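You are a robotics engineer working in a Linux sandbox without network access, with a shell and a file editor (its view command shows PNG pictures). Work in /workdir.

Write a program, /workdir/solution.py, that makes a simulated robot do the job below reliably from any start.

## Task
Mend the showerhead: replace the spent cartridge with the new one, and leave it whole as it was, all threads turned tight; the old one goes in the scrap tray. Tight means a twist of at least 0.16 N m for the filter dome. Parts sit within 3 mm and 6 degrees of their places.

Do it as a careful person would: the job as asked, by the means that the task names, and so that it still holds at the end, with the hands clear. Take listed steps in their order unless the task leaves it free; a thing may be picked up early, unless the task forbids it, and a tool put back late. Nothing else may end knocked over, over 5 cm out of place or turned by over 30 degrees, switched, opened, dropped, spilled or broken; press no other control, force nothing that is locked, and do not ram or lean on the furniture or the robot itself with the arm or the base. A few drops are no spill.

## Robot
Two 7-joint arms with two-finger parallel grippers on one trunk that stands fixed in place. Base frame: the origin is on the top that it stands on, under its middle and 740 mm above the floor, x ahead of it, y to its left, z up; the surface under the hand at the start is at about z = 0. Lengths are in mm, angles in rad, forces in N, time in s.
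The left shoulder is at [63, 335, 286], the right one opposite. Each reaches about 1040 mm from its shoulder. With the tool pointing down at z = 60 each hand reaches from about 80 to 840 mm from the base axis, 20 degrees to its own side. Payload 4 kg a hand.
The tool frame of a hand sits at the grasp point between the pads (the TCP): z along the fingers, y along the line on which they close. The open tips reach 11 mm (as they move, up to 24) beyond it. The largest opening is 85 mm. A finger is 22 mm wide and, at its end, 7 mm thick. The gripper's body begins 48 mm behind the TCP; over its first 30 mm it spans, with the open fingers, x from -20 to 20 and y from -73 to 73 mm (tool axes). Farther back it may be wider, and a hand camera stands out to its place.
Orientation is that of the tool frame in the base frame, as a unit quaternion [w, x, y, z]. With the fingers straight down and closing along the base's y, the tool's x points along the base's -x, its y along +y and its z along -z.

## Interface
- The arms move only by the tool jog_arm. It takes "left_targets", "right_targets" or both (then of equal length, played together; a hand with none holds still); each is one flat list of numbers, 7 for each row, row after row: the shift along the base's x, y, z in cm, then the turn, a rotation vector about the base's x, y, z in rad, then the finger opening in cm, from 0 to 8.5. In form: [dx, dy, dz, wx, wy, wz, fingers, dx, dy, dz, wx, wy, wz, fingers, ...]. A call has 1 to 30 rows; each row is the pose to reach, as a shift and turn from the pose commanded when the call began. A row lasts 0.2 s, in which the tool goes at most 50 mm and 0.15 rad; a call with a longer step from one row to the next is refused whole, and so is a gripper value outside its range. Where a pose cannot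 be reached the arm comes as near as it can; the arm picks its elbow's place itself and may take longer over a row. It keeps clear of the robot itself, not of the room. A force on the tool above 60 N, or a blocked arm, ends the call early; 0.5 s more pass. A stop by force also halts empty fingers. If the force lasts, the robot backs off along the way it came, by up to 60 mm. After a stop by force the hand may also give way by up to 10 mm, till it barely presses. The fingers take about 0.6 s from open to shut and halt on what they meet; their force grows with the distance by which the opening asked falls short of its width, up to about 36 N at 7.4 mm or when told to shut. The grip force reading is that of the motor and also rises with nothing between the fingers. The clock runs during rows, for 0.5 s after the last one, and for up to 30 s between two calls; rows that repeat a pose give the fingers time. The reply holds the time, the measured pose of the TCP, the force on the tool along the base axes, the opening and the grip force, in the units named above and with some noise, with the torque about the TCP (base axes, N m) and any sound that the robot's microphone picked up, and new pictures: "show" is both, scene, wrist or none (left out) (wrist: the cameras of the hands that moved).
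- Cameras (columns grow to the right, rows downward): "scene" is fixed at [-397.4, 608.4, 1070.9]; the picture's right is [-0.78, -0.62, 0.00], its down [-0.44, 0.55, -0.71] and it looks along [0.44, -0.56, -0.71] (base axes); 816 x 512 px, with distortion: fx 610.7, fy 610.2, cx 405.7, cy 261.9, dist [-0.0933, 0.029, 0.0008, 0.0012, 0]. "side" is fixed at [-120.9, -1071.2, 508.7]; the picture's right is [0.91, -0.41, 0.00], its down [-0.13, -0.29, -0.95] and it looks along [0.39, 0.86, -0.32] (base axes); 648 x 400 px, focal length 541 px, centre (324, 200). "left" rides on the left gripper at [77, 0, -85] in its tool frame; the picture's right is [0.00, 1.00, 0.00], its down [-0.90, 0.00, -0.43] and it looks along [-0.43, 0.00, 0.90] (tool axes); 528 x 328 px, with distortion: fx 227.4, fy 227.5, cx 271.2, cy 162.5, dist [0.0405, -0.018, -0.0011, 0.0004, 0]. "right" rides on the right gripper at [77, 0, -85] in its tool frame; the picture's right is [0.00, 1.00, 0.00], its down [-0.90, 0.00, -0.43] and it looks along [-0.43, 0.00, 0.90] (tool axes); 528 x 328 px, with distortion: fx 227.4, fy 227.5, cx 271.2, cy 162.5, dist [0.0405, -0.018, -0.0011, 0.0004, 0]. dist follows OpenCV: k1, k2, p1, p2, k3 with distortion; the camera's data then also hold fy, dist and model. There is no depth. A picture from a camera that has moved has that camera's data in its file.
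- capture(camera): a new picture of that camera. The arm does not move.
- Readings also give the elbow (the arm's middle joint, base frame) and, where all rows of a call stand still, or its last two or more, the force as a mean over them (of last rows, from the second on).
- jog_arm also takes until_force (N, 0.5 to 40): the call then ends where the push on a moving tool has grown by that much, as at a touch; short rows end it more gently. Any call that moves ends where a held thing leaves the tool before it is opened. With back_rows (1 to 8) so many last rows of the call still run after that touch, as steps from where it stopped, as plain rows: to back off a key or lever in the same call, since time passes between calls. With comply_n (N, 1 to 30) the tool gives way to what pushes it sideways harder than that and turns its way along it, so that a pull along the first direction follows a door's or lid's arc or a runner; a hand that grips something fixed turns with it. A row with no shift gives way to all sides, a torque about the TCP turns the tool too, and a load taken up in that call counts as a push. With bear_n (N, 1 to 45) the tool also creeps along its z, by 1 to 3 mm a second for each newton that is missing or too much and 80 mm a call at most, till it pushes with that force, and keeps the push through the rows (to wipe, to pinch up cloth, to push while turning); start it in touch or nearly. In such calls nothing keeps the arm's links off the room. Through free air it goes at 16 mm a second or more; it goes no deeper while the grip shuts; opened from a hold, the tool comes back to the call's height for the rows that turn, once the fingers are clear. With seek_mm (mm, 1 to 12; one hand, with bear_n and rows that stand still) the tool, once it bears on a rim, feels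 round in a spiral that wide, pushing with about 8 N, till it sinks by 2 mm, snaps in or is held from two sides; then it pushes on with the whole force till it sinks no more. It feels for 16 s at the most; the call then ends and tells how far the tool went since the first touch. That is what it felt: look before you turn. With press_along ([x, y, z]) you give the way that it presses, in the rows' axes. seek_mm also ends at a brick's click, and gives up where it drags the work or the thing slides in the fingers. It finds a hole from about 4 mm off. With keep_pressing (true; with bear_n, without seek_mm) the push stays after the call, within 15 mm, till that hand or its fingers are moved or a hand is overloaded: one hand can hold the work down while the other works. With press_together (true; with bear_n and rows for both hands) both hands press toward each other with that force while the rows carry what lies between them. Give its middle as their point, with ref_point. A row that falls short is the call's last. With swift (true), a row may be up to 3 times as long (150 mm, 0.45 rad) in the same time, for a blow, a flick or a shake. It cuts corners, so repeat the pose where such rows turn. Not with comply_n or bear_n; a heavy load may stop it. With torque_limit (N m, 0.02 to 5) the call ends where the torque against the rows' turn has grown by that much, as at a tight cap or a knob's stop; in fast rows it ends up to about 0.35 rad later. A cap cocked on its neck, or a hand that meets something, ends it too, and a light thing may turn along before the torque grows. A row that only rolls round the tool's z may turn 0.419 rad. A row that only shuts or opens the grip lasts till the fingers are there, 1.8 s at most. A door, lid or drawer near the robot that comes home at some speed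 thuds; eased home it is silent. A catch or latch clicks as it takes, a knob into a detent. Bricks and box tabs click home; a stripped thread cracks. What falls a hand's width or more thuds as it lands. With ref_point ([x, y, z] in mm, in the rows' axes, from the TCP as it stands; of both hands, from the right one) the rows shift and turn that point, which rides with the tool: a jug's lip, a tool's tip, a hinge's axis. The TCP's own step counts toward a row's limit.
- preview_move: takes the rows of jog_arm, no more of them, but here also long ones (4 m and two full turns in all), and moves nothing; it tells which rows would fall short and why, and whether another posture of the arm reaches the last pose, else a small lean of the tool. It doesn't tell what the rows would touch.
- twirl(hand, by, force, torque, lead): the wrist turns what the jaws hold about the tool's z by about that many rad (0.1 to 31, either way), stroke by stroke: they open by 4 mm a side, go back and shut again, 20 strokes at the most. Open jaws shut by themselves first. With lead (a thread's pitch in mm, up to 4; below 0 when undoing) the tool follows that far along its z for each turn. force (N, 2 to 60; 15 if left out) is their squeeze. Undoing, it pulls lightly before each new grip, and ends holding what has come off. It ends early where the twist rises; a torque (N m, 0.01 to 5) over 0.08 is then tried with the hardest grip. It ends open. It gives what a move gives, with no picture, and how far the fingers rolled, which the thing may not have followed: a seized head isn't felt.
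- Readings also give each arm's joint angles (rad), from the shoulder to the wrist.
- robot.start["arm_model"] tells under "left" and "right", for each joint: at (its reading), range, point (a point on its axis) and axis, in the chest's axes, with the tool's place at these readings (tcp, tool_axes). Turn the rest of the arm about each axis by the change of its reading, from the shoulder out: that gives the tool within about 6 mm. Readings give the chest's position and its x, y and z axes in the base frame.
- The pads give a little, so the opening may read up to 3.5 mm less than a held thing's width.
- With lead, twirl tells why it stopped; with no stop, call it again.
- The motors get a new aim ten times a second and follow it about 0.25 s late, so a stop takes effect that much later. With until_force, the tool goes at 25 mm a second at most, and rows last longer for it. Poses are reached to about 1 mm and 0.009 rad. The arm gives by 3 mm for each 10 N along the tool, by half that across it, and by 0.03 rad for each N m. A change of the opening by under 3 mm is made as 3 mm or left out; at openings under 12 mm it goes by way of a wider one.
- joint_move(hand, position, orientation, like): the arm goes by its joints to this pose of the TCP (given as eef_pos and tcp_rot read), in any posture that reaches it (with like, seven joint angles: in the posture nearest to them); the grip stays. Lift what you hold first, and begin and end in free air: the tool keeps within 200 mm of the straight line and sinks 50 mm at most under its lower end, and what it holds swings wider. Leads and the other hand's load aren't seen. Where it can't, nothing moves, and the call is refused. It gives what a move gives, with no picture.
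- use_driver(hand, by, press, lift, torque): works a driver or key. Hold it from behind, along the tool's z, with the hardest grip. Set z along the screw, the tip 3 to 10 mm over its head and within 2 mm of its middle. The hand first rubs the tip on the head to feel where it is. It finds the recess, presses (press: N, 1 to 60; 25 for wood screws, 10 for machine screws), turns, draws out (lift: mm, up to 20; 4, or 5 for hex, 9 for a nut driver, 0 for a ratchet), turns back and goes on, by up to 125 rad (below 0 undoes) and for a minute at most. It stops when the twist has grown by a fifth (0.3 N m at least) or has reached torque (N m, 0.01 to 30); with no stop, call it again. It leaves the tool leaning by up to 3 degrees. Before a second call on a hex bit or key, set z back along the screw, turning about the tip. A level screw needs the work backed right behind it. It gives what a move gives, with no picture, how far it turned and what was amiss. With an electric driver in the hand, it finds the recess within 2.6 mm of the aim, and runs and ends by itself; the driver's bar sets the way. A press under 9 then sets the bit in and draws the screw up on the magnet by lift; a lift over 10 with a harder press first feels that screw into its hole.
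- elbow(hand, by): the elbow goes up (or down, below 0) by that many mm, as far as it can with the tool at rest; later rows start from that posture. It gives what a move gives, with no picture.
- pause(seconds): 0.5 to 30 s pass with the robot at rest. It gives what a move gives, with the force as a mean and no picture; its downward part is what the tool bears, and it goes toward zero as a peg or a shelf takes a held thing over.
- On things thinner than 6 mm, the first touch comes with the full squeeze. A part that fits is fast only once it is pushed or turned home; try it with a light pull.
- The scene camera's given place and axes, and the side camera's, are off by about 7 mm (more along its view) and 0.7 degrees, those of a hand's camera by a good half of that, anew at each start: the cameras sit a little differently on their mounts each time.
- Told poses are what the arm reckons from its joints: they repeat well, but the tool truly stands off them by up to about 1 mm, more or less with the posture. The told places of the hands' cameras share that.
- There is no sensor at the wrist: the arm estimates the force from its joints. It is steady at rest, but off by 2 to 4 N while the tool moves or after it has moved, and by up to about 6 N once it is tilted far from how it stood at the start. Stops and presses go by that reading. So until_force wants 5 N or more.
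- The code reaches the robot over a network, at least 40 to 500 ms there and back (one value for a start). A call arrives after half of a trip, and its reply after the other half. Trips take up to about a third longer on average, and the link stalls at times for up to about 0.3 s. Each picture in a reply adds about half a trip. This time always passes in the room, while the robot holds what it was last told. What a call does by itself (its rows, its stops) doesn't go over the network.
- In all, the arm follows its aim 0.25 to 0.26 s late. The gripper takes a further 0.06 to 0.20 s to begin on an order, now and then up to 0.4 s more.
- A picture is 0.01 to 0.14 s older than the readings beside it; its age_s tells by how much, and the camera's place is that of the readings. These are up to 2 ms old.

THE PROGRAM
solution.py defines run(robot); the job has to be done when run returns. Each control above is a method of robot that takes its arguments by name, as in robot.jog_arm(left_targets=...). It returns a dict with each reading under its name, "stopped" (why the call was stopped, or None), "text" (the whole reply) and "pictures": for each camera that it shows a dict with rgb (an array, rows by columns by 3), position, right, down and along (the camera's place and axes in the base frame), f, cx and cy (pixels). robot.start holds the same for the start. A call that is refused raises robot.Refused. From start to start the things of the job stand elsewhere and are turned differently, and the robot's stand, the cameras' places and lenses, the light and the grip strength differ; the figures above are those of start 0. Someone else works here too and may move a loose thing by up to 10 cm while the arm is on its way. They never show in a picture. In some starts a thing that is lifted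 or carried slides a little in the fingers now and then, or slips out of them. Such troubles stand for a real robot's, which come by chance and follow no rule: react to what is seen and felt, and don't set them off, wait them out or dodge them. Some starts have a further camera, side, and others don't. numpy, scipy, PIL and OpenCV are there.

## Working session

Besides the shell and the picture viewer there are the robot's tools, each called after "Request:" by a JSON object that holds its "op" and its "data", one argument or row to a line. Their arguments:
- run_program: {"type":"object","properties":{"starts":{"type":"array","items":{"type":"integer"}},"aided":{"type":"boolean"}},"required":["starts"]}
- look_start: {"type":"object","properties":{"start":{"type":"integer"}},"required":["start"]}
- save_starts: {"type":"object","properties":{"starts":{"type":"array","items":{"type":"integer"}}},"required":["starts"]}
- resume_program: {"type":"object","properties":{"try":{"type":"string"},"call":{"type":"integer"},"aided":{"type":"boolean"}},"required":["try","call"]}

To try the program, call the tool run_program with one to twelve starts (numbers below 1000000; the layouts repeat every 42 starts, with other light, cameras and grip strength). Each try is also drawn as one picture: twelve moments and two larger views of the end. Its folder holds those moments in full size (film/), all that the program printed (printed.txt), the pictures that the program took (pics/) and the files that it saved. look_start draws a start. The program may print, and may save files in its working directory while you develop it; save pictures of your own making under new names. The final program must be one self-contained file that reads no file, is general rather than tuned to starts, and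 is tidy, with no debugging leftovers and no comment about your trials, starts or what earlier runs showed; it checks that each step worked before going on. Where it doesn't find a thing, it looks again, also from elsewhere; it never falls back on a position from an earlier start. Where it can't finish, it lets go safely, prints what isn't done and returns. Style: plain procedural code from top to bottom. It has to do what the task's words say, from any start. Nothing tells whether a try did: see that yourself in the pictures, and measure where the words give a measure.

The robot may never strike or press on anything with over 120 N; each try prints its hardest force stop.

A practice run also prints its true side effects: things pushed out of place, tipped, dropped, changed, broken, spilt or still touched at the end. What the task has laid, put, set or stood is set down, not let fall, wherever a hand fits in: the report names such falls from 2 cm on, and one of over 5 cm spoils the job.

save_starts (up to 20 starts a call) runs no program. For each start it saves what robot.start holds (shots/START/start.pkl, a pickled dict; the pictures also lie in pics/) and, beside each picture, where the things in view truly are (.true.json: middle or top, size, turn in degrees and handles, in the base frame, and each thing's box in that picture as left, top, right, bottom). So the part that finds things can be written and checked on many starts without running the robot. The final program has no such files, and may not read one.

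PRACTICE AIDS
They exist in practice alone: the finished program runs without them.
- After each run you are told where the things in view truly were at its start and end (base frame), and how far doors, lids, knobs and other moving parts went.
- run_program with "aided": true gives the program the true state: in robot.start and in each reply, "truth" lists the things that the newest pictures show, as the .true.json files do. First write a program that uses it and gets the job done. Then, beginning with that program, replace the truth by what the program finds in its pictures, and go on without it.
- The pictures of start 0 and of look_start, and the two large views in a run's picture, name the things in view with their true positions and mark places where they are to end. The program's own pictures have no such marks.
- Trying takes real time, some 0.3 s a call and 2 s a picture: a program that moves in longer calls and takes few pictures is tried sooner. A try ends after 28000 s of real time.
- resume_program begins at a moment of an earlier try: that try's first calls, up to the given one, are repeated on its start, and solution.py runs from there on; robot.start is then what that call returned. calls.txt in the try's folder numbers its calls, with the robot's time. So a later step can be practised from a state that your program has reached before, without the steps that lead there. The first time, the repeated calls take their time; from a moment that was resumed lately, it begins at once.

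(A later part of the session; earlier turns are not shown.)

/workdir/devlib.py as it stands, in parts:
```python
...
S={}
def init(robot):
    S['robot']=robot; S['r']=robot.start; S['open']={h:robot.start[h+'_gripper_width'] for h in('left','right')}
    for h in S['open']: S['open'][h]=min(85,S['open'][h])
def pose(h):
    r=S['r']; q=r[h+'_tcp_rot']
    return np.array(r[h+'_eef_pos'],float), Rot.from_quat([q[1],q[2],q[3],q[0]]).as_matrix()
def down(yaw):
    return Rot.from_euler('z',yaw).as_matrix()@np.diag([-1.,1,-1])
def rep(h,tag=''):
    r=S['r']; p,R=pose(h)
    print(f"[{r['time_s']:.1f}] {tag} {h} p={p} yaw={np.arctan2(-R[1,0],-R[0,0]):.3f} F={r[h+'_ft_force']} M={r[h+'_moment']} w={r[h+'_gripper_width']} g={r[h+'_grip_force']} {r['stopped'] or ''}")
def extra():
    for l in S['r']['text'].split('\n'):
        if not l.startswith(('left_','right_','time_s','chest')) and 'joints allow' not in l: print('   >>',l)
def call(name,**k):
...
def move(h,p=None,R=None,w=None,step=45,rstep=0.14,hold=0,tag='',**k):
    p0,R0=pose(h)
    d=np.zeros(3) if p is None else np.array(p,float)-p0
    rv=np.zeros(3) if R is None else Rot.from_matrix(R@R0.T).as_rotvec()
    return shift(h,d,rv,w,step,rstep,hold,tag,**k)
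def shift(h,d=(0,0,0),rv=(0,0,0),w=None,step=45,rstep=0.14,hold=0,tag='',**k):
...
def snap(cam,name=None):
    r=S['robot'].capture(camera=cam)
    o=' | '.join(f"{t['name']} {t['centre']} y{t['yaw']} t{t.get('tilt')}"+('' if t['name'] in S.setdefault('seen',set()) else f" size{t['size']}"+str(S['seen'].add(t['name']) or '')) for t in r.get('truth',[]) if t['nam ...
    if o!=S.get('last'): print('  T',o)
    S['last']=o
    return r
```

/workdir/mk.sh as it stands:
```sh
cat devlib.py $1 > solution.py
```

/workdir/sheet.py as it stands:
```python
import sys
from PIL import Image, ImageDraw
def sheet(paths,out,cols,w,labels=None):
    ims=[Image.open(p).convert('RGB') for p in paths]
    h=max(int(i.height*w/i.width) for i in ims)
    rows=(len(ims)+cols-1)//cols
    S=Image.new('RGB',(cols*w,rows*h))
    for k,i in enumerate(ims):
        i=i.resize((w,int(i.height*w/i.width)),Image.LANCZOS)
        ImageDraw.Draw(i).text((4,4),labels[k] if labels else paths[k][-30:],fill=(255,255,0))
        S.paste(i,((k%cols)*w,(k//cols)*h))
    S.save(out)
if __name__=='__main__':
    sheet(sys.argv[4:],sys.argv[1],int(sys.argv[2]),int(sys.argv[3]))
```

View /workdir/v/a.png

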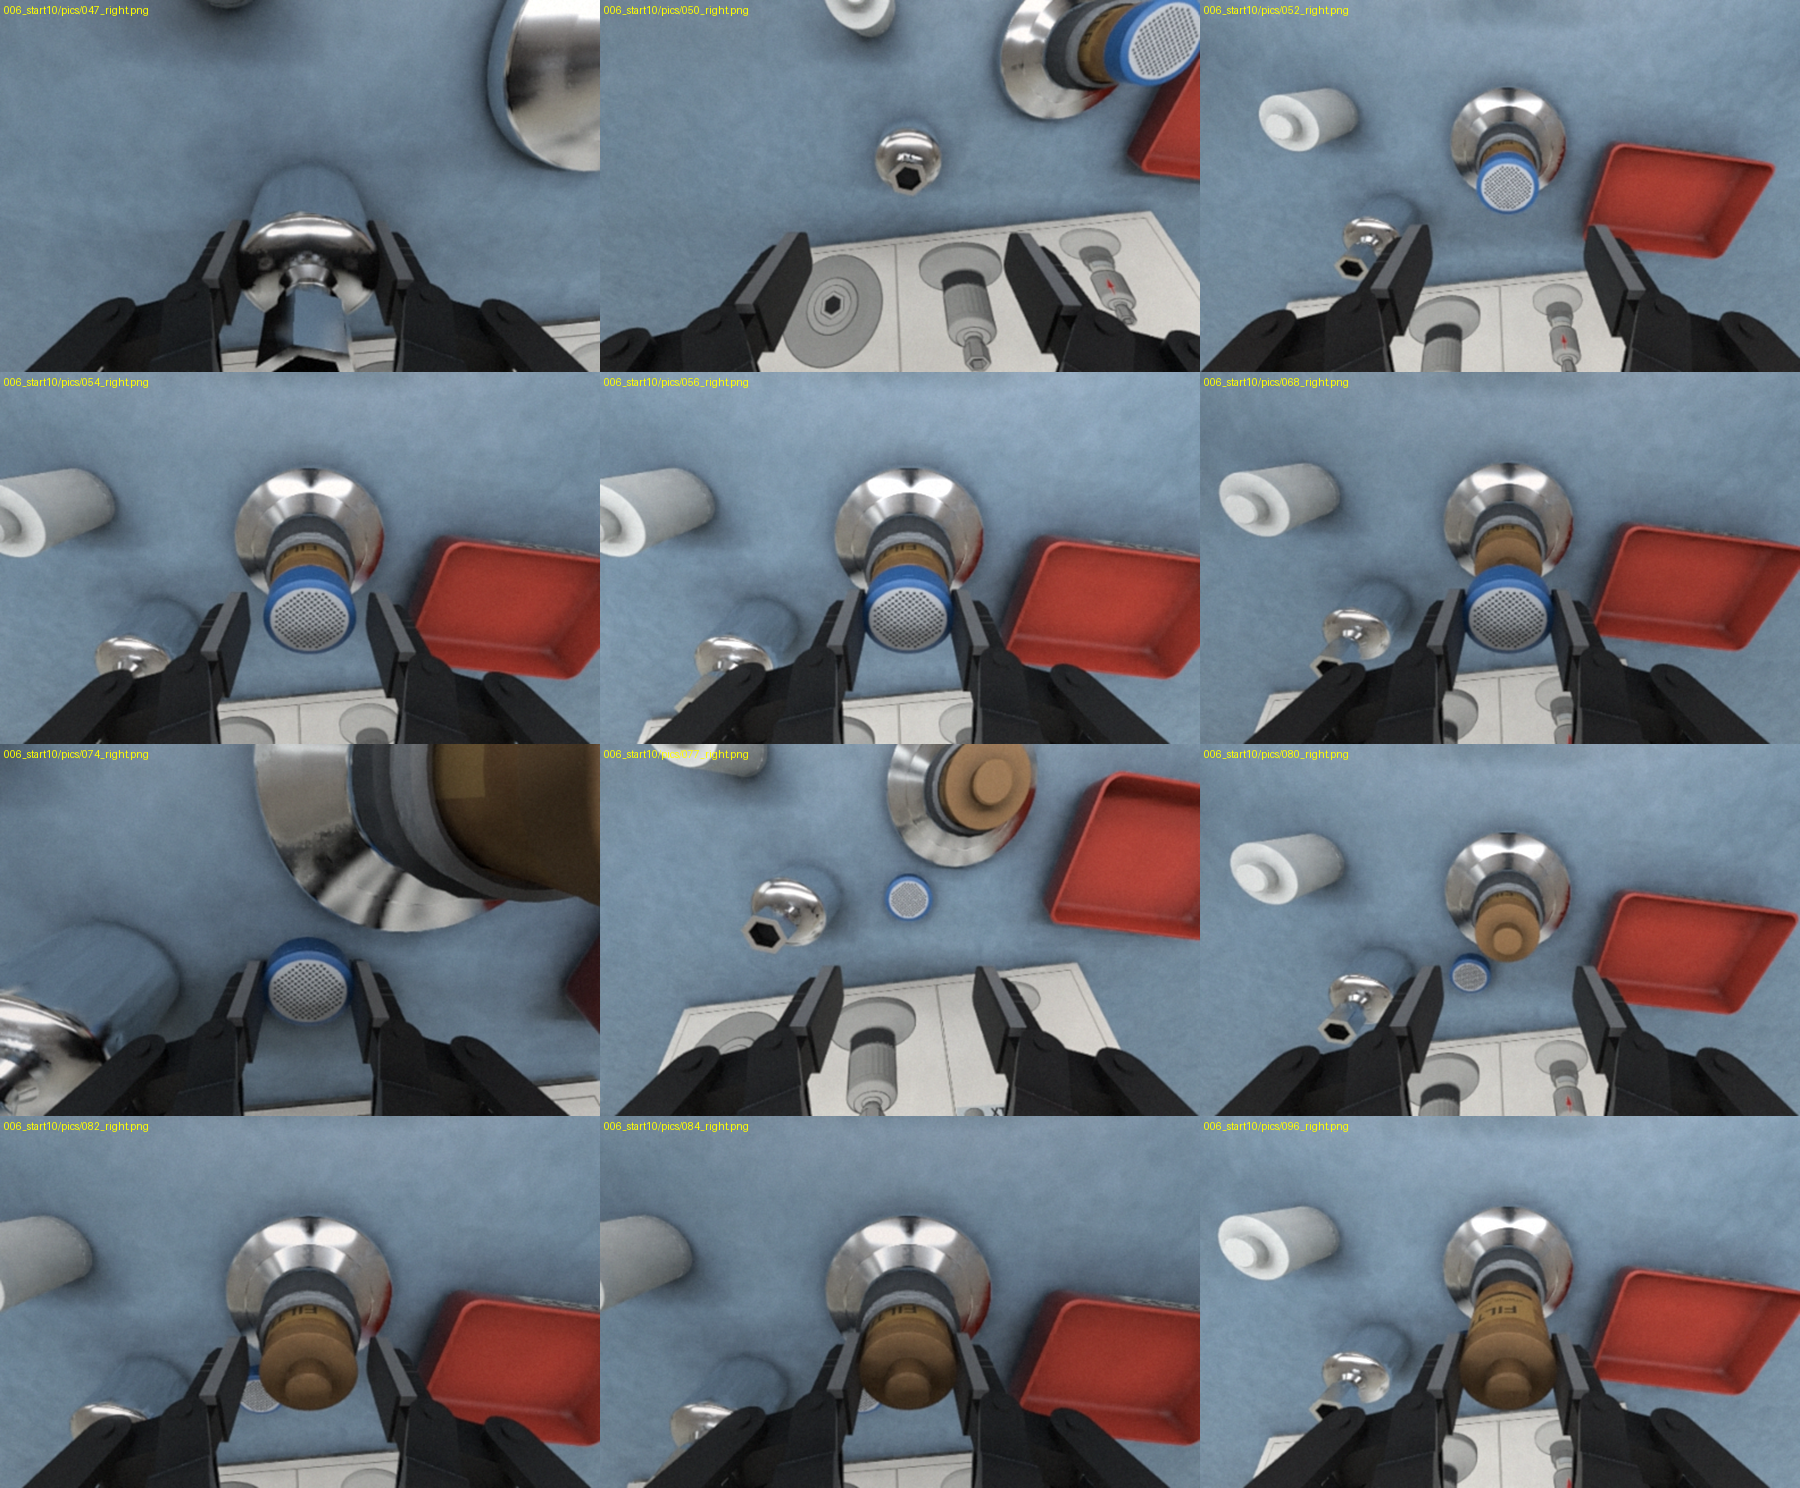

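```bash
cd /workdir; python3 - <<'E'
s=open('devlib.py').read()
s=s.replace("{r['stopped'] or ''}","{(r['stopped'] or '')[:90]}").replace("and 'joints allow' not in l:","and 'joints allow' not in l and not l.startswith('stopped'):")
s=s.replace("""f"{t['name']} {t['centre']} y{t['yaw']} t{t.get('tilt')}"+('' if t['name'] in S.setdefault('seen',set()) else f" size{t['size']}"+str(S['seen'].add(t['name']) or ''))""","""f"{t['name'][:4]} {[int(a) for a in t['centre']]} y{int(t['yaw'])} t{t.get('tilt')}" """)
open('devlib.py','w').write(s)
E
cat > e1.py <<'E'
def run(robot):
    init(robot)
    h='right'
    S['open'][h]=0
    B=np.array([207.3,-1,0.])
    D=np.array([290,-130,0.]); C=np.array([290,-39.3,0.]); N=np.array([177,-162,0.]); T=np.array([261,158,0.])
    move(h,B+[0,0,170]); move(h,T+[0,0,170]); move(h,T+[0,0,80])
    shift(h,[0,0,-25],step=2,until_force=6,tag='setdown'); snap(h)
    shift(h,w=60,hold=2)
    move(h,T+[0,0,170]); snap(h)
    move(h,B+[0,0,170]); snap(h)
    move(h,B+[0,0,100]); snap(h); snap('side')
    move(h,B+[0,0,170])
    move(h,N+[0,0,170]); move(h,N+[0,0,110]); snap(h)
    move(h,N+[0,0,60],step=15)
    shift(h,w=0,hold=3,tag='grip'); snap(h)
    move(h,N+[0,0,170]); move(h,B+[0,0,170]); move(h,B+[0,0,130]); snap(h)
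    move(h,B+[0,0,128])
    shift(h,[0,0,-45],step=2,until_force=6,tag='insert'); snap(h)
    shift(h,w=60,hold=2); snap(h)
    move(h,B+[0,0,170]); snap(h)
    move(h,C+[0,0,170],down(-0.7)); move(h,C+[0,0,26],step=20)
    shift(h,w=0,hold=3,tag='grip'); snap(h)
    move(h,C+[0,0,150],step=20); move(h,B+[0,0,150],down(0)); move(h,B+[0,0,125]); move(h,B+[0,0,124]); snap(h)
    shift(h,[0,0,-20],step=2,until_force=6,tag='cap on'); snap(h)
    shift(h,w=70,hold=2); snap(h)
    move(h,B+[0,0,170]); move(h,D+[0,0,170],w=80); move(h,D+[0,0,45],step=20); 
    shift(h,w=0,hold=3,tag='grip'); snap(h)
    move(h,D+[0,0,170]); move(h,B+[0,0,170]); move(h,B+[0,0,150]); move(h,B+[0,0,149]); snap(h)
    shift(h,[0,0,-55],step=2,until_force=6,tag='dome on'); snap(h)
E
sh mk.sh e1.py
```

```text
(no output)
```

Request:
{"op": "resume_program", "data": {
  "try": "006_start10",
  "call": 81,
  "aided": true
}}

```text
start 10: the program ran to its end; ended at 331 s after 56 calls; force stops 0; side effects: shower dome is still touched; picture: runs/007_start10/film.png
truly, at the start (base frame, mm): showerhead body middle [203.0, -1.0, 31.0], turned -88.0 degrees; new cartridge middle [177.0, -162.0, 33.0], turned -9.0 degrees; filter dome middle [203.0, -1.0, 94.0], turned -88.0 degrees; shower scrap top [261.0, 158.0, 4.0], turned -98.0 degrees; leaflet middle [486.0, -64.0, 133.0], turned -82.0 degrees; scrap tray middle [261.0, 158.0, 15.0], turned -98.0 degrees
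truly, at the end (base frame, mm): showerhead body middle [119.0, 29.0, 31.0], turned -51.0 degrees; new cartridge middle [207.0, -1.0, 33.0], turned -9.0 degrees; strainer cap middle [207.0, -2.0, 63.0], turned -9.0 degrees; filter dome middle [206.0, -1.0, 90.0], turned 165.0 degrees; spent cartridge middle [262.0, 158.0, 37.0], turned -50.0 degrees; shower scrap top [261.0, 158.0, 4.0], turned -98.0 degrees; scrap tray middle [261.0, 158.0, 15.0], turned -98.0 degrees; leaflet middle [486.0, -64.0, 133.0], turned -82.0 degrees
 1.3] M=[-0.18, 0.03, 0.09] w=40.4 g=23.7 
  T show [119, 29, 31] y-51 t0 | new  [207, -1, 33] y-9 t0 | stra [290, -40, 7] y-50 t0 | filt [290, -130, 42] y165 t0 | spen [262, 158, 37] y-50 t0
[301.6]  right p=[290.4 -39.4 150.4] yaw=-0.702 F=[0.1, -0.2, -0.9] M=[0.08, 0.09, 0.03] w=40.4 g=24.0 
[303.6]  right p=[207.5  -0.7 150.2] yaw=-0.004 F=[2.3, 0.0, -0.2] M=[-0.18, 0.31, 0.09] w=40.4 g=23.6 
[304.5]  right p=[206.9  -1.4 124. ] yaw=0.006 F=[0.8, 0.1, 1.7] M=[-0.22, 0.16, 0.1] w=40.4 g=23.4 
[305.5]  right p=[207.5  -0.7 124.7] yaw=0.004 F=[0.9, -0.5, 1.4] M=[-0.15, 0.14, 0.11] w=40.4 g=23.7 
  T show [119, 29, 31] y-51 t0 | new  [207, -1, 33] y-9 t0 | stra [209, -1, 106] y-9 t0 | filt [290, -130, 42] y165 t0 | spen [262, 158, 37] y-50 t0
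[308.6] cap on right p=[207.5  -1.  104.7] yaw=0.004 F=[0.9, 0.2, 2.1] M=[-0.13, 0.14, 0.04] w=40.4 g=23.5 
  T show [119, 29, 31] y-51 t0 | new  [207, -1, 33] y-9 t0 | stra [209, -1, 86] y-9 t0 | filt [290, -130, 42] y165 t0 | spen [262, 158, 37] y-50 t0
[310.7]  right p=[207.7  -0.9 104.9] yaw=0.004 F=[0.9, 0.4, 2.3] M=[-0.15, 0.14, 0.03] w=70.9 g=0.1 
  T show [119, 29, 31] y-51 t0 | new  [207, -1, 33] y-9 t0 | stra [207, -2, 63] y-9 t0 | filt [290, -130, 42] y165 t0 | spen [262, 158, 37] y-50 t0
[312.2]  right p=[206.8  -1.3 169.7] yaw=0.004 F=[0.8, 0.2, -1.1] M=[-0.02, 0.14, 0.02] w=70.9 g=0.1 
[314.0]  right p=[ 289.7 -129.7  169.8] yaw=0.004 F=[0.5, 1.9, 0.5] M=[-0.3, 0.21, -0.07] w=80.9 g=0.0 
[316.2]  right p=[ 290.4 -129.7   44.8] yaw=0.004 F=[0.8, 0.5, 1.3] M=[-0.15, 0.12, 0.13] w=80.9 g=0.2 
[318.1] grip right p=[ 290.4 -129.7   45.3] yaw=0.004 F=[0.9, 0.9, 1.4] M=[-0.19, 0.11, 0.14] w=54.9 g=24.3 
[320.0]  right p=[ 290.1 -130.   170.6] yaw=0.004 F=[0.2, 0.4, -1.5] M=[-0.08, -0.06, -0.03] w=54.9 g=23.7 
[321.8]  right p=[207.1  -0.9 169.8] yaw=0.004 F=[1.2, 0.5, -0.6] M=[-0.1, 0.16, -0.01] w=54.9 g=23.9 
[322.7]  right p=[207.9  -1.  149.5] yaw=0.004 F=[0.3, 0.2, 0.7] M=[-0.11, -0.07, -0.01] w=54.9 g=23.4 
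[323.7]  right p=[206.7  -1.2 149.2] yaw=0.004 F=[0.6, 0.1, 0.0] M=[-0.09, -0.01, -0.03] w=54.9 g=23.9 
  T show [119, 29, 31] y-51 t0 | new  [207, -1, 33] y-9 t0 | stra [207, -2, 63] y-9 t0 | filt [206, -1, 145] y165 t0 | spen [262, 158, 37] y-50 t0
[330.5] dome on right p=[207.   -1.4  93.7] yaw=0.004 F=[-0.4, 0.4, 0.3] M=[-0.11, -0.18, 0.02] w=54.9 g=24.0 
  T show [119, 29, 31] y-51 t0 | new  [207, -1, 33] y-9 t0 | stra [207, -2, 63] y-9 t0 | filt [206, -1, 90] y165 t0 | spen [262, 158, 37] y-50 t0
```

```bash
cd /workdir; head -22 runs/007_start10/printed.txt | cut -c1-200; python3 sheet.py v/a.png 3 500 $(ls runs/007_start10/pics/*right.png | tail -16 | head -6)
```

```text
[251.9]  right p=[207.7  -1.  169.6] yaw=0.006 F=[0.3, 0.9, -0.6] M=[-0.22, -0.01, 0.07] w=40.8 g=24.1 
[253.6]  right p=[260.4 158.9 169.8] yaw=0.006 F=[1.1, -0.4, 0.0] M=[-0.01, 0.08, 0.03] w=40.8 g=24.0 
[254.8]  right p=[261.7 157.8  80.3] yaw=0.006 F=[0.4, -0.5, 0.6] M=[0.07, 0.07, 0.16] w=40.8 g=23.8 
[257.7] setdown right p=[261.5 157.6  65. ] yaw=0.006 F=[1.0, 0.8, 1.8] M=[-0.17, 0.21, 0.09] w=40.8 g=24.0 stopped in row 11 (right hand): the force on the tool changed by as much as was asked; the
  T show [207, -1, 31] y-50 t0 | new  [177, -162, 33] y-9 t0 | stra [290, -39, 7] y-50 t0 | filt [290, -130, 42] y165 t0 | spen [262, 158, 37] y-50 t0
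[259.7]  right p=[261.5 157.6  64.9] yaw=0.006 F=[1.2, 0.8, 1.8] M=[-0.15, 0.22, 0.08] w=60.8 g=0.1 
[261.8]  right p=[260.5 157.8 169.1] yaw=0.006 F=[0.7, 0.8, 0.4] M=[0.0, 0.18, 0.09] w=60.8 g=0.0 
[264.5]  right p=[206.8  -0.3 170.9] yaw=0.006 F=[0.5, -0.7, 0.2] M=[0.13, 0.05, -0.01] w=60.8 g=0.1 
[266.2]  right p=[207.5  -1.3 100. ] yaw=0.006 F=[2.2, 0.4, 0.8] M=[-0.22, 0.35, 0.13] w=60.8 g=0.0 
  T show [130, 25, 31] y-51 t0 | new  [177, -162, 33] y-9 t0 | stra [290, -39, 7] y-50 t0 | filt [290, -130, 42] y165 t0 | spen [262, 158, 37] y-50 t0
  T show [119, 29, 31] y-51 t0 | new  [177, -162, 33] y-9 t0 | stra [290, -39, 7] y-50 t0 | filt [290, -130, 42] y165 t0 | spen [262, 158, 37] y-50 t0
[268.3]  right p=[207.5  -1.1 169.5] yaw=0.006 F=[0.3, -0.8, -0.5] M=[0.03, -0.03, 0.1] w=60.8 g=0.1 
[270.4]  right p=[ 177.2 -161.3  170.4] yaw=0.006 F=[0.3, 2.2, 0.1] M=[-0.3, 0.13, 0.18] w=60.8 g=0.0 
[272.0]  right p=[ 177.2 -162.6  109.9] yaw=0.006 F=[0.3, -1.0, 1.5] M=[0.14, -0.03, 0.04] w=60.8 g=0.0 
[275.1]  right p=[ 177.8 -160.9   85.7] yaw=0.004 F=[0.1, -1.2, 0.3] M=[0.24, 0.07, 0.04] w=60.8 g=0.2 
   >> right hand out of reach, approached as far as the arm can: row 3 (row 3: joint 4 at its end (1 is at the shoulder); short by 13.0 mm and 0.0 rad)
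[277.2] grip right p=[ 177.9 -160.9   85.7] yaw=0.004 F=[0.2, -1.2, 0.3] M=[0.26, 0.06, 0.04] w=17.6 g=23.8 
  T show [119, 29, 31] y-51 t0 | new  [177, -161, 33] y-9 t0 | stra [290, -39, 7] y-50 t0 | filt [290, -130, 42] y165 t0 | spen [262, 158, 37] y-50 t0
[278.9]  right p=[ 176.4 -163.7  170.9] yaw=0.004 F=[1.2, 0.7, -1.9] M=[-0.09, 0.16, 0.04] w=17.6 g=23.8 
[280.5]  right p=[207.7  -0.2 168.2] yaw=0.004 F=[0.7, -1.9, -0.1] M=[0.28, 0.04, 0.1] w=17.6 g=23.3 
[281.4]  right p=[206.7  -0.9 130.5] yaw=0.004 F=[0.2, 0.3, 0.1] M=[-0.09, 0.09, 0.15] w=17.6 g=24.1 
  T show [119, 29, 31] y-51 t0 | new  [206, -1, 78] y-9 t0 | stra [290, -39, 7] y-50 t0 | filt [290, -130, 42] y165 t0 | spen [262, 158, 37] y-50 t0
```

View /workdir/v/a.png

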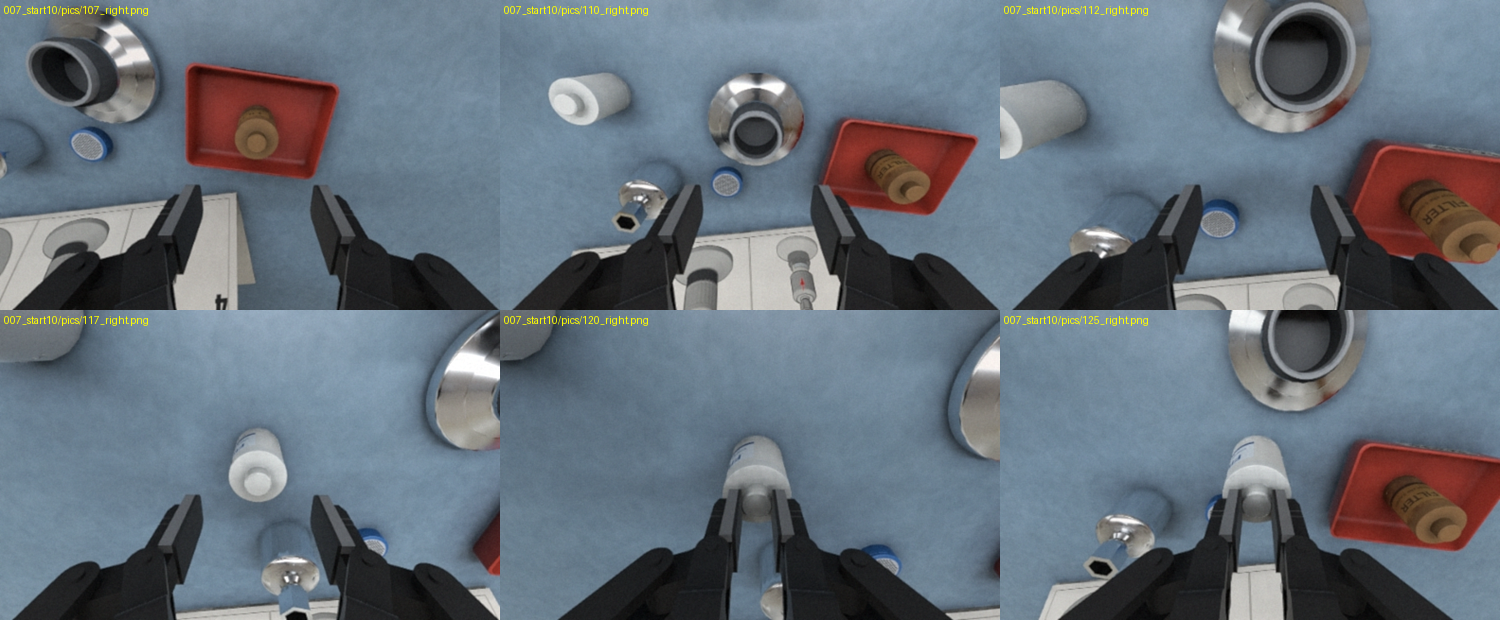

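```bash
cd /workdir
cat > e1.py <<'E'
def run(robot):
    init(robot)
    h='right'
    S['open'][h]=0
    B=np.array([207.3,-1,0.])
    for off in [(0,0),(0,1),(0,1.5),(0,2),(0,3),(2,0),(3,0),(0,4)]:
        P=B+[off[0],off[1],0]
        print('offset',off)
        move(h,P+[0,0,140],down(0)); move(h,P+[0,0,132],step=4); move(h,P+[0,0,126],step=3)
        shift(h,[0,0,-42],step=2,until_force=6,tag='insert'); r=snap(h)
        shift(h,[0,0,132-pose(h)[0][2]],step=10)
        b=[t for t in r['truth'] if t['name']=='showerhead body'][0]['centre']
        if np.hypot(b[0]-B[0],b[1]-B[1])>1: B[:2]=b[:2]; print('moved',B)
E
sh mk.sh e1.py
```

```text
(no output)
```

Request:
{"op": "resume_program", "data": {
  "try": "006_start10",
  "call": 81,
  "aided": true
}}

```text
start 10: the program ran to its end; ended at 308 s after 48 calls; force stops 0; side effects: shower spent is still touched; picture: runs/008_start10/film.png
truly, at the start (base frame, mm): showerhead body middle [203.0, -1.0, 31.0], turned -88.0 degrees; new cartridge middle [177.0, -162.0, 33.0], turned -9.0 degrees; filter dome middle [203.0, -1.0, 94.0], turned -88.0 degrees; shower scrap top [261.0, 158.0, 4.0], turned -98.0 degrees; leaflet middle [486.0, -64.0, 133.0], turned -82.0 degrees; scrap tray middle [261.0, 158.0, 15.0], turned -98.0 degrees
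truly, at the end (base frame, mm): showerhead body middle [207.0, -1.0, 31.0], turned -50.0 degrees; new cartridge middle [177.0, -162.0, 33.0], turned -9.0 degrees; strainer cap middle [290.0, -39.0, 7.0], turned -50.0 degrees; filter dome middle [290.0, -130.0, 42.0], turned 165.0 degrees; spent cartridge middle [208.0, 3.0, 105.0], turned -51.0 degrees; shower scrap top [261.0, 158.0, 4.0], turned -98.0 degrees; scrap tray middle [261.0, 158.0, 15.0], turned -98.0 degrees; leaflet middle [486.0, -64.0, 133.0], turned -82.0 degrees
y-50 t0 | filt [290, -130, 42] y165 t0 | spen [207, 1, 95] y-51 t0
[287.9]  right p=[207.1   2.1 132.7] yaw=-0.004 F=[0.8, -0.6, -1.4] M=[0.08, 0.25, 0.16] w=40.8 g=23.4 
offset (2, 0)
[288.8]  right p=[210.3  -1.2 139.3] yaw=-0.004 F=[-0.4, 0.5, -1.7] M=[-0.12, 0.05, 0.1] w=40.8 g=24.0 
[290.0]  right p=[208.5  -1.1 131.9] yaw=-0.004 F=[0.6, 0.0, 0.8] M=[-0.08, 0.13, 0.07] w=40.8 g=23.4 
[291.1]  right p=[209.5  -0.9 126.1] yaw=-0.004 F=[0.4, 0.2, 0.9] M=[-0.1, 0.06, 0.07] w=40.8 g=23.5 
[293.0] insert right p=[208.9  -0.9 121.8] yaw=-0.004 F=[-0.6, -0.3, 1.2] M=[-0.1, 0.11, 0.01] w=40.8 g=23.4 stopped in row 5 (right hand): the force on the tool changed by as much as was asked; the 
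  T show [207, -1, 31] y-50 t0 | new  [177, -162, 33] y-9 t0 | stra [290, -39, 7] y-50 t0 | filt [290, -130, 42] y165 t0 | spen [209, -1, 94] y-51 t0
[294.6]  right p=[209.4  -1.  131.4] yaw=-0.004 F=[0.4, -1.0, -1.1] M=[0.05, 0.13, -0.04] w=40.8 g=23.5 
offset (3, 0)
[295.7]  right p=[209.9  -1.2 139.9] yaw=0.006 F=[0.6, -0.3, -0.7] M=[0.03, 0.23, 0.06] w=40.8 g=23.5 
[296.9]  right p=[210.7  -0.4 132. ] yaw=0.006 F=[0.4, -0.1, 0.8] M=[-0.03, 0.13, 0.13] w=40.8 g=23.4 
[298.3]  right p=[210.2  -1.  126.3] yaw=0.006 F=[0.6, 0.6, 1.1] M=[-0.08, 0.13, 0.05] w=40.8 g=23.7 
[300.0] insert right p=[210.8  -1.1 122.7] yaw=0.006 F=[0.0, -0.4, 2.3] M=[-0.06, -0.04, 0.02] w=40.8 g=23.5 stopped in row 5 (right hand): the force on the tool changed by as much as was asked; the 
  T show [207, -1, 31] y-50 t0 | new  [177, -162, 33] y-9 t0 | stra [290, -39, 7] y-50 t0 | filt [290, -130, 42] y165 t0 | spen [211, -1, 95] y-50 t1
[301.3]  right p=[210.4  -1.1 132.2] yaw=0.006 F=[0.1, 0.1, -1.4] M=[0.01, 0.1, 0.06] w=40.8 g=23.5 
offset (0, 4)
[302.3]  right p=[206.7   2.7 140.4] yaw=-0.004 F=[1.0, 0.1, -0.7] M=[0.02, 0.08, 0.06] w=40.8 g=23.8 
[303.6]  right p=[208.    2.8 131.1] yaw=-0.004 F=[1.3, 0.6, 0.6] M=[-0.21, 0.17, 0.14] w=40.8 g=23.6 
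[304.8]  right p=[207.5   3.3 125.7] yaw=-0.004 F=[0.9, 0.1, 1.3] M=[-0.15, 0.13, 0.07] w=40.8 g=23.4 
[306.5] insert right p=[207.2   2.8 122.8] yaw=-0.004 F=[1.5, -0.3, 1.4] M=[-0.16, 0.2, -0.01] w=40.8 g=24.2 stopped in row 5 (right hand): the force on the tool changed by as much as was asked; the 
  T show [207, -1, 31] y-50 t0 | new  [177, -162, 33] y-9 t0 | stra [290, -39, 7] y-50 t0 | filt [290, -130, 42] y165 t0 | spen [207, 3, 95] y-51 t0
[307.8]  right p=[207.6   3.  132.6] yaw=-0.004 F=[1.0, -0.6, -1.8] M=[-0.01, 0.21, -0.06] w=40.8 g=23.5
```

```bash
cd /workdir; grep -A1 -B1 "insert\|offset" runs/008_start10/printed.txt | grep -v "^--" | sed 's/ | new.*| spen/ spen/; s/M=.*g=[0-9.]*//' | cut -c1-110 | grep -v "1[34][0-9]\.[0-9 ]\]"
```

```text
offset (0, 0)
[254.4]  right p=[207.4  -1.  126. ] yaw=-0.004 F=[0.7, 0.5, 0.5]  
[259.4] insert right p=[207.2  -1.2  89. ] yaw=-0.004 F=[0.9, 0.5, 2.0]  stopped in row 21 (right hand): the f
  T show [207, -1, 31] y-50 t0 spen [207, -1, 61] y-51 t0
offset (0, 1)
[264.8]  right p=[207.4  -0.1 126.5] yaw=-0.004 F=[0.6, 0.5, 0.9]  
[266.6] insert right p=[207.5   0.  121.3] yaw=-0.004 F=[2.1, 0.2, 0.8]  stopped in row 5 (right hand): the fo
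  T show [207, -1, 31] y-50 t0 spen [208, 0, 94] y-51 t0
offset (0, 1.5)
[271.3]  right p=[206.9   0.2 126.1] yaw=0.004 F=[0.9, 0.0, 0.5]  
[273.2] insert right p=[207.1  -1.  120.2] yaw=0.004 F=[-0.2, -0.7, -1.0]  stopped in row 5 (right hand): the 
  T show [207, -1, 31] y-50 t0 spen [207, -1, 93] y-50 t0
offset (0, 2)
[278.4]  right p=[207.2   1.6 125.2] yaw=0.006 F=[0.3, 0.2, 0.4]  
[280.1] insert right p=[206.9   0.9 122.1] yaw=0.006 F=[1.1, -0.1, 0.6]  stopped in row 5 (right hand): the fo
  T show [207, -1, 31] y-50 t0 spen [207, 1, 94] y-50 t0
offset (0, 3)
[285.0]  right p=[207.7   2.1 125.7] yaw=-0.004 F=[0.6, -0.1, 1.4]  
[286.6] insert right p=[207.1   1.1 122.5] yaw=-0.004 F=[1.0, -1.5, 1.2]  stopped in row 4 (right hand): the f
  T show [207, -1, 31] y-50 t0 spen [207, 1, 95] y-51 t0
offset (2, 0)
[291.1]  right p=[209.5  -0.9 126.1] yaw=-0.004 F=[0.4, 0.2, 0.9]  
[293.0] insert right p=[208.9  -0.9 121.8] yaw=-0.004 F=[-0.6, -0.3, 1.2]  stopped in row 5 (right hand): the 
  T show [207, -1, 31] y-50 t0 spen [209, -1, 94] y-51 t0
offset (3, 0)
[298.3]  right p=[210.2  -1.  126.3] yaw=0.006 F=[0.6, 0.6, 1.1]  
[300.0] insert right p=[210.8  -1.1 122.7] yaw=0.006 F=[0.0, -0.4, 2.3]  stopped in row 5 (right hand): the fo
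  T show [207, -1, 31] y-50 t0 spen [211, -1, 95] y-50 t1
offset (0, 4)
[304.8]  right p=[207.5   3.3 125.7] yaw=-0.004 F=[0.9, 0.1, 1.3]  
[306.5] insert right p=[207.2   2.8 122.8] yaw=-0.004 F=[1.5, -0.3, 1.4]  stopped in row 5 (right hand): the f
  T show [207, -1, 31] y-50 t0 spen [207, 3, 95] y-51 t0
```

```bash
cd /workdir; cat > e1.py <<'E'
def run(robot):
    init(robot)
    h='right'
    S['open'][h]=0
    B=np.array([207.3,-1,0.])
    for mode in ('bear','seek'):
      for off in [(0,1.2),(0,-2),(2,0),(0,3),(-3,0)]:
        P=B+[off[0],off[1],0]
        print('offset',off,mode)
        move(h,P+[0,0,140],down(0)); move(h,P+[0,0,132],step=4); move(h,P+[0,0,126],step=3,tag='pre')
        shift(h,[0,0,-12],step=2,until_force=5,tag='insert')
        if mode=='bear': shift(h,hold=12,bear_n=8,tag='insert bear')
        else: shift(h,hold=3,bear_n=8,seek_mm=5,tag='insert seek')
        r=snap(h)
        shift(h,[0,0,132-pose(h)[0][2]],step=10)
        b=[t for t in r['truth'] if t['name']=='showerhead body'][0]['centre']
        if np.hypot(b[0]-B[0],b[1]-B[1])>1: B[:2]=b[:2]; print('moved',B)
E
sh mk.sh e1.py
```

```text
(no output)
```

Request:
{"op": "resume_program", "data": {
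  "try": "006_start10",
  "call": 81,
  "aided": true
}}

```text
start 10: the program ran to its end; ended at 377 s after 70 calls; force stops 0; side effects: shower spent is still touched; picture: runs/009_start10/film.png
truly, at the start (base frame, mm): showerhead body middle [203.0, -1.0, 31.0], turned -88.0 degrees; new cartridge middle [177.0, -162.0, 33.0], turned -9.0 degrees; filter dome middle [203.0, -1.0, 94.0], turned -88.0 degrees; shower scrap top [261.0, 158.0, 4.0], turned -98.0 degrees; leaflet middle [486.0, -64.0, 133.0], turned -82.0 degrees; scrap tray middle [261.0, 158.0, 15.0], turned -98.0 degrees
truly, at the end (base frame, mm): showerhead body middle [206.0, -6.0, 31.0], turned -50.0 degrees; new cartridge middle [177.0, -162.0, 33.0], turned -9.0 degrees; strainer cap middle [290.0, -39.0, 7.0], turned -50.0 degrees; filter dome middle [290.0, -130.0, 42.0], turned 165.0 degrees; spent cartridge middle [206.0, -5.0, 105.0], turned -51.0 degrees; shower scrap top [261.0, 158.0, 4.0], turned -98.0 degrees; scrap tray middle [261.0, 158.0, 15.0], turned -98.0 degrees; leaflet middle [486.0, -64.0, 133.0], turned -82.0 degrees
sank and bears again, or is held from two sides; the com
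   >> the right tool went since the first touch: [-0.9, -1.0, -31.9]
  T show [207, -5, 31] y-50 t0 | new  [177, -162, 33] y-9 t0 | stra [290, -39, 7] y-50 t0 | filt [290, -130, 42] y165 t0 | spen [207, -5, 61] y-51 t1
[346.2]  right p=[206.3  -5.4 132.6] yaw=-0.004 F=[1.1, 0.0, -0.7] M=[-0.04, 0.17, -0.01] w=40.8 g=23.6 
offset (0, 3) seek
[347.1]  right p=[207.6  -2.2 139.7] yaw=-0.002 F=[-0.5, -0.3, -1.7] M=[-0.16, -0.14, 0.05] w=40.8 g=23.7 
[348.3]  right p=[207.1  -2.5 131.2] yaw=-0.002 F=[0.1, 0.4, 1.0] M=[-0.11, -0.09, 0.19] w=40.8 g=24.0 
[349.4] pre right p=[206.9  -1.3 126.6] yaw=-0.002 F=[0.4, 0.0, 0.6] M=[0.0, -0.08, 0.16] w=40.8 g=24.4 
[351.1] insert right p=[207.   -1.4 122.8] yaw=-0.002 F=[0.1, -0.5, 1.7] M=[0.01, -0.1, 0.09] w=40.8 g=23.6 stopped in row 4 (right hand): the force on the tool changed by as much as was asked; the 
[360.3] insert seek right p=[206.5  -5.1  88.9] yaw=0.000 F=[1.3, -0.4, 3.3] M=[0.1, 0.12, 0.01] w=40.8 g=23.7 stopped in row 4 (right hand): it sank and bears again, or is held from two sides; the com
   >> the right tool went since the first touch: [-0.3, -3.8, -34.1]
  T show [207, -5, 31] y-50 t0 | new  [177, -162, 33] y-9 t0 | stra [290, -39, 7] y-50 t0 | filt [290, -130, 42] y165 t0 | spen [207, -5, 61] y-51 t0
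[362.5]  right p=[206.1  -5.2 132.4] yaw=-0.002 F=[1.2, 0.7, -0.8] M=[-0.23, 0.22, -0.01] w=40.8 g=23.6 
offset (-3, 0) seek
[363.5]  right p=[205.1  -4.8 139.5] yaw=0.000 F=[1.6, 0.3, -0.9] M=[-0.22, 0.22, 0.08] w=40.8 g=23.5 
[364.6]  right p=[203.1  -4.7 132.1] yaw=-0.002 F=[1.4, -0.2, 1.5] M=[-0.07, 0.17, 0.12] w=40.8 g=23.8 
[366.0] pre right p=[204.   -5.2 125.9] yaw=0.000 F=[0.7, 0.5, 1.7] M=[-0.23, 0.12, 0.12] w=40.8 g=23.7 
[367.8] insert right p=[205.1  -5.3 119.8] yaw=-0.002 F=[2.0, 0.2, -0.7] M=[-0.15, 0.14, 0.13] w=40.8 g=23.8 stopped in row 5 (right hand): the force on the tool changed by as much as was asked; the 
[374.8] insert seek right p=[206.3  -5.5  88.6] yaw=-0.000 F=[0.3, 0.0, 2.7] M=[-0.06, -0.08, 0.12] w=40.8 g=23.9 stopped in row 4 (right hand): it sank and bears again, or is held from two sides; the com
   >> the right tool went since the first touch: [1.0, -0.3, -27.5]
  T show [207, -5, 31] y-51 t0 | new  [177, -162, 33] y-9 t0 | stra [290, -39, 7] y-50 t0 | filt [290, -130, 42] y165 t0 | spen [206, -5, 61] y-51 t0
[377.1]  right p=[206.5  -5.5 132.7] yaw=-0.000 F=[1.3, 0.2, -1.1] M=[-0.22, 0.18, 0.04] w=40.8 g=23.6
```

```bash
cd /workdir; grep  "insert\|offset\|pre\|>>\| T \|moved" runs/009_start10/printed.txt | sed 's/ | new.*| spen/ spen/; s/M=.*g=[0-9.]*//; s/yaw=[^ ]* //; s/right//' | cut -c1-100 
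```

```text
offset (0, 1.2) bear
[254.4] pre  p=[208.3  -0.2 126.4] F=[0.5, 0.2, 0.1]  
[256.1] insert  p=[207.1  -0.6 119.9] F=[0.9, -1.3, -1.0]  stopped in row 5 (right hand): the force 
[259.5] insert bear  p=[207.8  -0.3 112.5] F=[-0.6, -2.2, 5.1]  
  T show [207, -1, 31] y-50 t0 spen [208, 0, 85] y-51 t0
offset (0, -2) bear
[264.3] pre  p=[208.   -2.6 126.4] F=[-0.4, 0.2, 0.4]  
[266.2] insert  p=[207.8  -1.7 120. ] F=[1.0, 0.9, -1.7]  stopped in row 6 (right hand): the force o
[269.6] insert bear  p=[208.   -2.1 109.6] F=[1.0, 2.4, 5.0]  
  T show [208, -1, 31] y-49 t0 spen [208, -2, 82] y-51 t0
offset (2, 0) bear
[274.7] pre  p=[209.5  -1.2 126.1] F=[-0.3, -1.1, 1.0]  
[276.3] insert  p=[209.7  -1.1 122.8] F=[-0.8, -0.8, 2.2]  stopped in row 4 (right hand): the force 
[279.6] insert bear  p=[209.7  -0.9 122.7] F=[-1.2, -1.9, 7.1]  
  T show [207, -3, 31] y-50 t0 spen [210, -1, 95] y-51 t0
moved [207.  -3.   0.]
offset (0, 3) bear
[284.5] pre  p=[207.5   0.5 126.2] F=[0.3, 0.4, 0.6]  
[286.0] insert  p=[207.2   0.1 122.6] F=[-0.2, -0.4, 1.4]  stopped in row 4 (right hand): the force 
[289.3] insert bear  p=[207.2  -0.5 122. ] F=[-0.8, -3.9, 7.6]  
  T show [208, -3, 31] y-50 t0 spen [207, 0, 94] y-51 t0
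offset (-3, 0) bear
[294.4] pre  p=[204.2  -2.8 126.2] F=[1.2, -0.4, 0.6]  
[296.1] insert  p=[205.1  -2.5 121.9] F=[1.4, -0.3, 1.3]  stopped in row 5 (right hand): the force o
[299.4] insert bear  p=[206.   -2.5 120.7] F=[4.5, -1.0, 8.1]  
  T show [207, -3, 31] y-50 t0 spen [206, -2, 93] y-51 t0
offset (0, 1.2) seek
[304.4] pre  p=[207.2  -1.2 125.9] F=[1.2, 0.1, 0.9]  
[306.4] insert  p=[207.2  -2.4 120.1] F=[0.7, -1.1, -1.6]  stopped in row 6 (right hand): the force 
[313.3] insert seek  p=[206.6  -3.6  89.2] F=[-0.1, -1.1, 1.2]  stopped in row 4 (right hand): it sa
   >> the  tool went since the first touch: [-0.6, -1.7, -26.5]
  T show [207, -3, 31] y-50 t0 spen [207, -3, 61] y-51 t1
offset (0, -2) seek
[319.1] pre  p=[206.4  -5.6 125.8] F=[1.0, -0.3, 1.5]  
[321.1] insert  p=[206.4  -5.3 117.1] F=[0.6, -0.1, 0.0]  stopped in row 6 (right hand): the force o
[327.3] insert seek  p=[206.2  -4.7  89. ] F=[0.4, 0.1, 2.2]  stopped in row 4 (right hand): it sank
   >> the  tool went since the first touch: [-0.9, 0.2, -25.6]
  T show [207, -5, 31] y-49 t0 spen [207, -5, 61] y-51 t0
moved [207.  -5.   0.]
offset (2, 0) seek
[333.1] pre  p=[209.   -5.2 125.6] F=[0.5, -0.1, 1.1]  
[334.8] insert  p=[208.2  -4.7 121.2] F=[-0.4, 0.0, 1.1]  stopped in row 4 (right hand): the force o
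[344.0] insert seek  p=[207.   -5.6  89. ] F=[0.3, -0.2, 2.5]  stopped in row 4 (right hand): it san
   >> the  tool went since the first touch: [-0.9, -1.0, -31.9]
  T show [207, -5, 31] y-50 t0 spen [207, -5, 61] y-51 t1
offset (0, 3) seek
[349.4] pre  p=[206.9  -1.3 126.6] F=[0.4, 0.0, 0.6]  
[351.1] insert  p=[207.   -1.4 122.8] F=[0.1, -0.5, 1.7]  stopped in row 4 (right hand): the force o
[360.3] insert seek  p=[206.5  -5.1  88.9] F=[1.3, -0.4, 3.3]  stopped in row 4 (right hand): it san
   >> the  tool went since the first touch: [-0.3, -3.8, -34.1]
  T show [207, -5, 31] y-50 t0 spen [207, -5, 61] y-51 t0
offset (-3, 0) seek
[366.0] pre  p=[204.   -5.2 125.9] F=[0.7, 0.5, 1.7]  
[367.8] insert  p=[205.1  -5.3 119.8] F=[2.0, 0.2, -0.7]  stopped in row 5 (right hand): the force o
[374.8] insert seek  p=[206.3  -5.5  88.6] F=[0.3, 0.0, 2.7]  stopped in row 4 (right hand): it sank
   >> the  tool went since the first touch: [1.0, -0.3, -27.5]
  T show [207, -5, 31] y-51 t0 spen [206, -5, 61] y-51 t0
```

```bash
cd /workdir; cat > e1.py <<'E'
def run(robot):
    init(robot)
    h='right'
    S['open'][h]=0
    B=np.array([207.3,-1,0.])
    D=np.array([290,-130,0.]); C=np.array([290,-39.3,0.])
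    move(h,B+[0,0,132],step=4); move(h,B+[0,0,126],step=3)
    shift(h,hold=3,bear_n=8,seek_mm=5,tag='insert seek')
    shift(h,w=60,hold=2)
    move(h,B+[0,0,170])
    move(h,C+[0,0,170],down(-0.7)); move(h,C+[0,0,50],step=20); move(h,C+[0,0,26],step=5)
    shift(h,w=0,hold=3,tag='grip'); snap(h)
    move(h,C+[0,0,150],step=20)
    for off in [(0,0),(0,1.5),(0,-2.5),(3,0),(-4,0),(0,0)]:
        P=B+[off[0],off[1],0]
        print('offset',off)
        move(h,P+[0,0,135],down(0)); move(h,P+[0,0,128],step=4); move(h,P+[0,0,123],step=3,tag='pre'); snap(h)
        shift(h,[0,0,-20],step=2,until_force=5,tag='insert')
        if pose(h)[0][2]>112: shift(h,hold=3,bear_n=8,seek_mm=5,tag='insert seek')
        r=snap(h)
        if off==(0,0) and S.get('once'): break
        S['once']=1
        shift(h,[0,0,128-pose(h)[0][2]],step=10)
    shift(h,w=70,hold=2); snap(h)
    move(h,B+[0,0,170]); move(h,D+[0,0,170],w=80); move(h,D+[0,0,60],step=20); move(h,D+[0,0,38],step=4); 
    shift(h,w=0,hold=3,tag='grip'); snap(h)
    move(h,D+[0,0,165]); 
    for off in [(0,0),(0,1.5),(0,-2.5),(3,0),(-4,0),(0,0)]:
        P=B+[off[0],off[1],0]
        print('offset',off)
        move(h,P+[0,0,155],down(0)); move(h,P+[0,0,146],step=4); move(h,P+[0,0,140],step=3,tag='pre'); snap(h)
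        shift(h,[0,0,-55],step=2,until_force=5,tag='insert'); snap(h)
        if pose(h)[0][2]>96: shift(h,hold=3,bear_n=8,seek_mm=5,tag='insert seek')
        r=snap(h)
        if off==(0,0) and S.get('once')==2: break
        S['once']=2
        shift(h,[0,0,146-pose(h)[0][2]],step=10)
E
sh mk.sh e1.py
```

```text
(no output)
```

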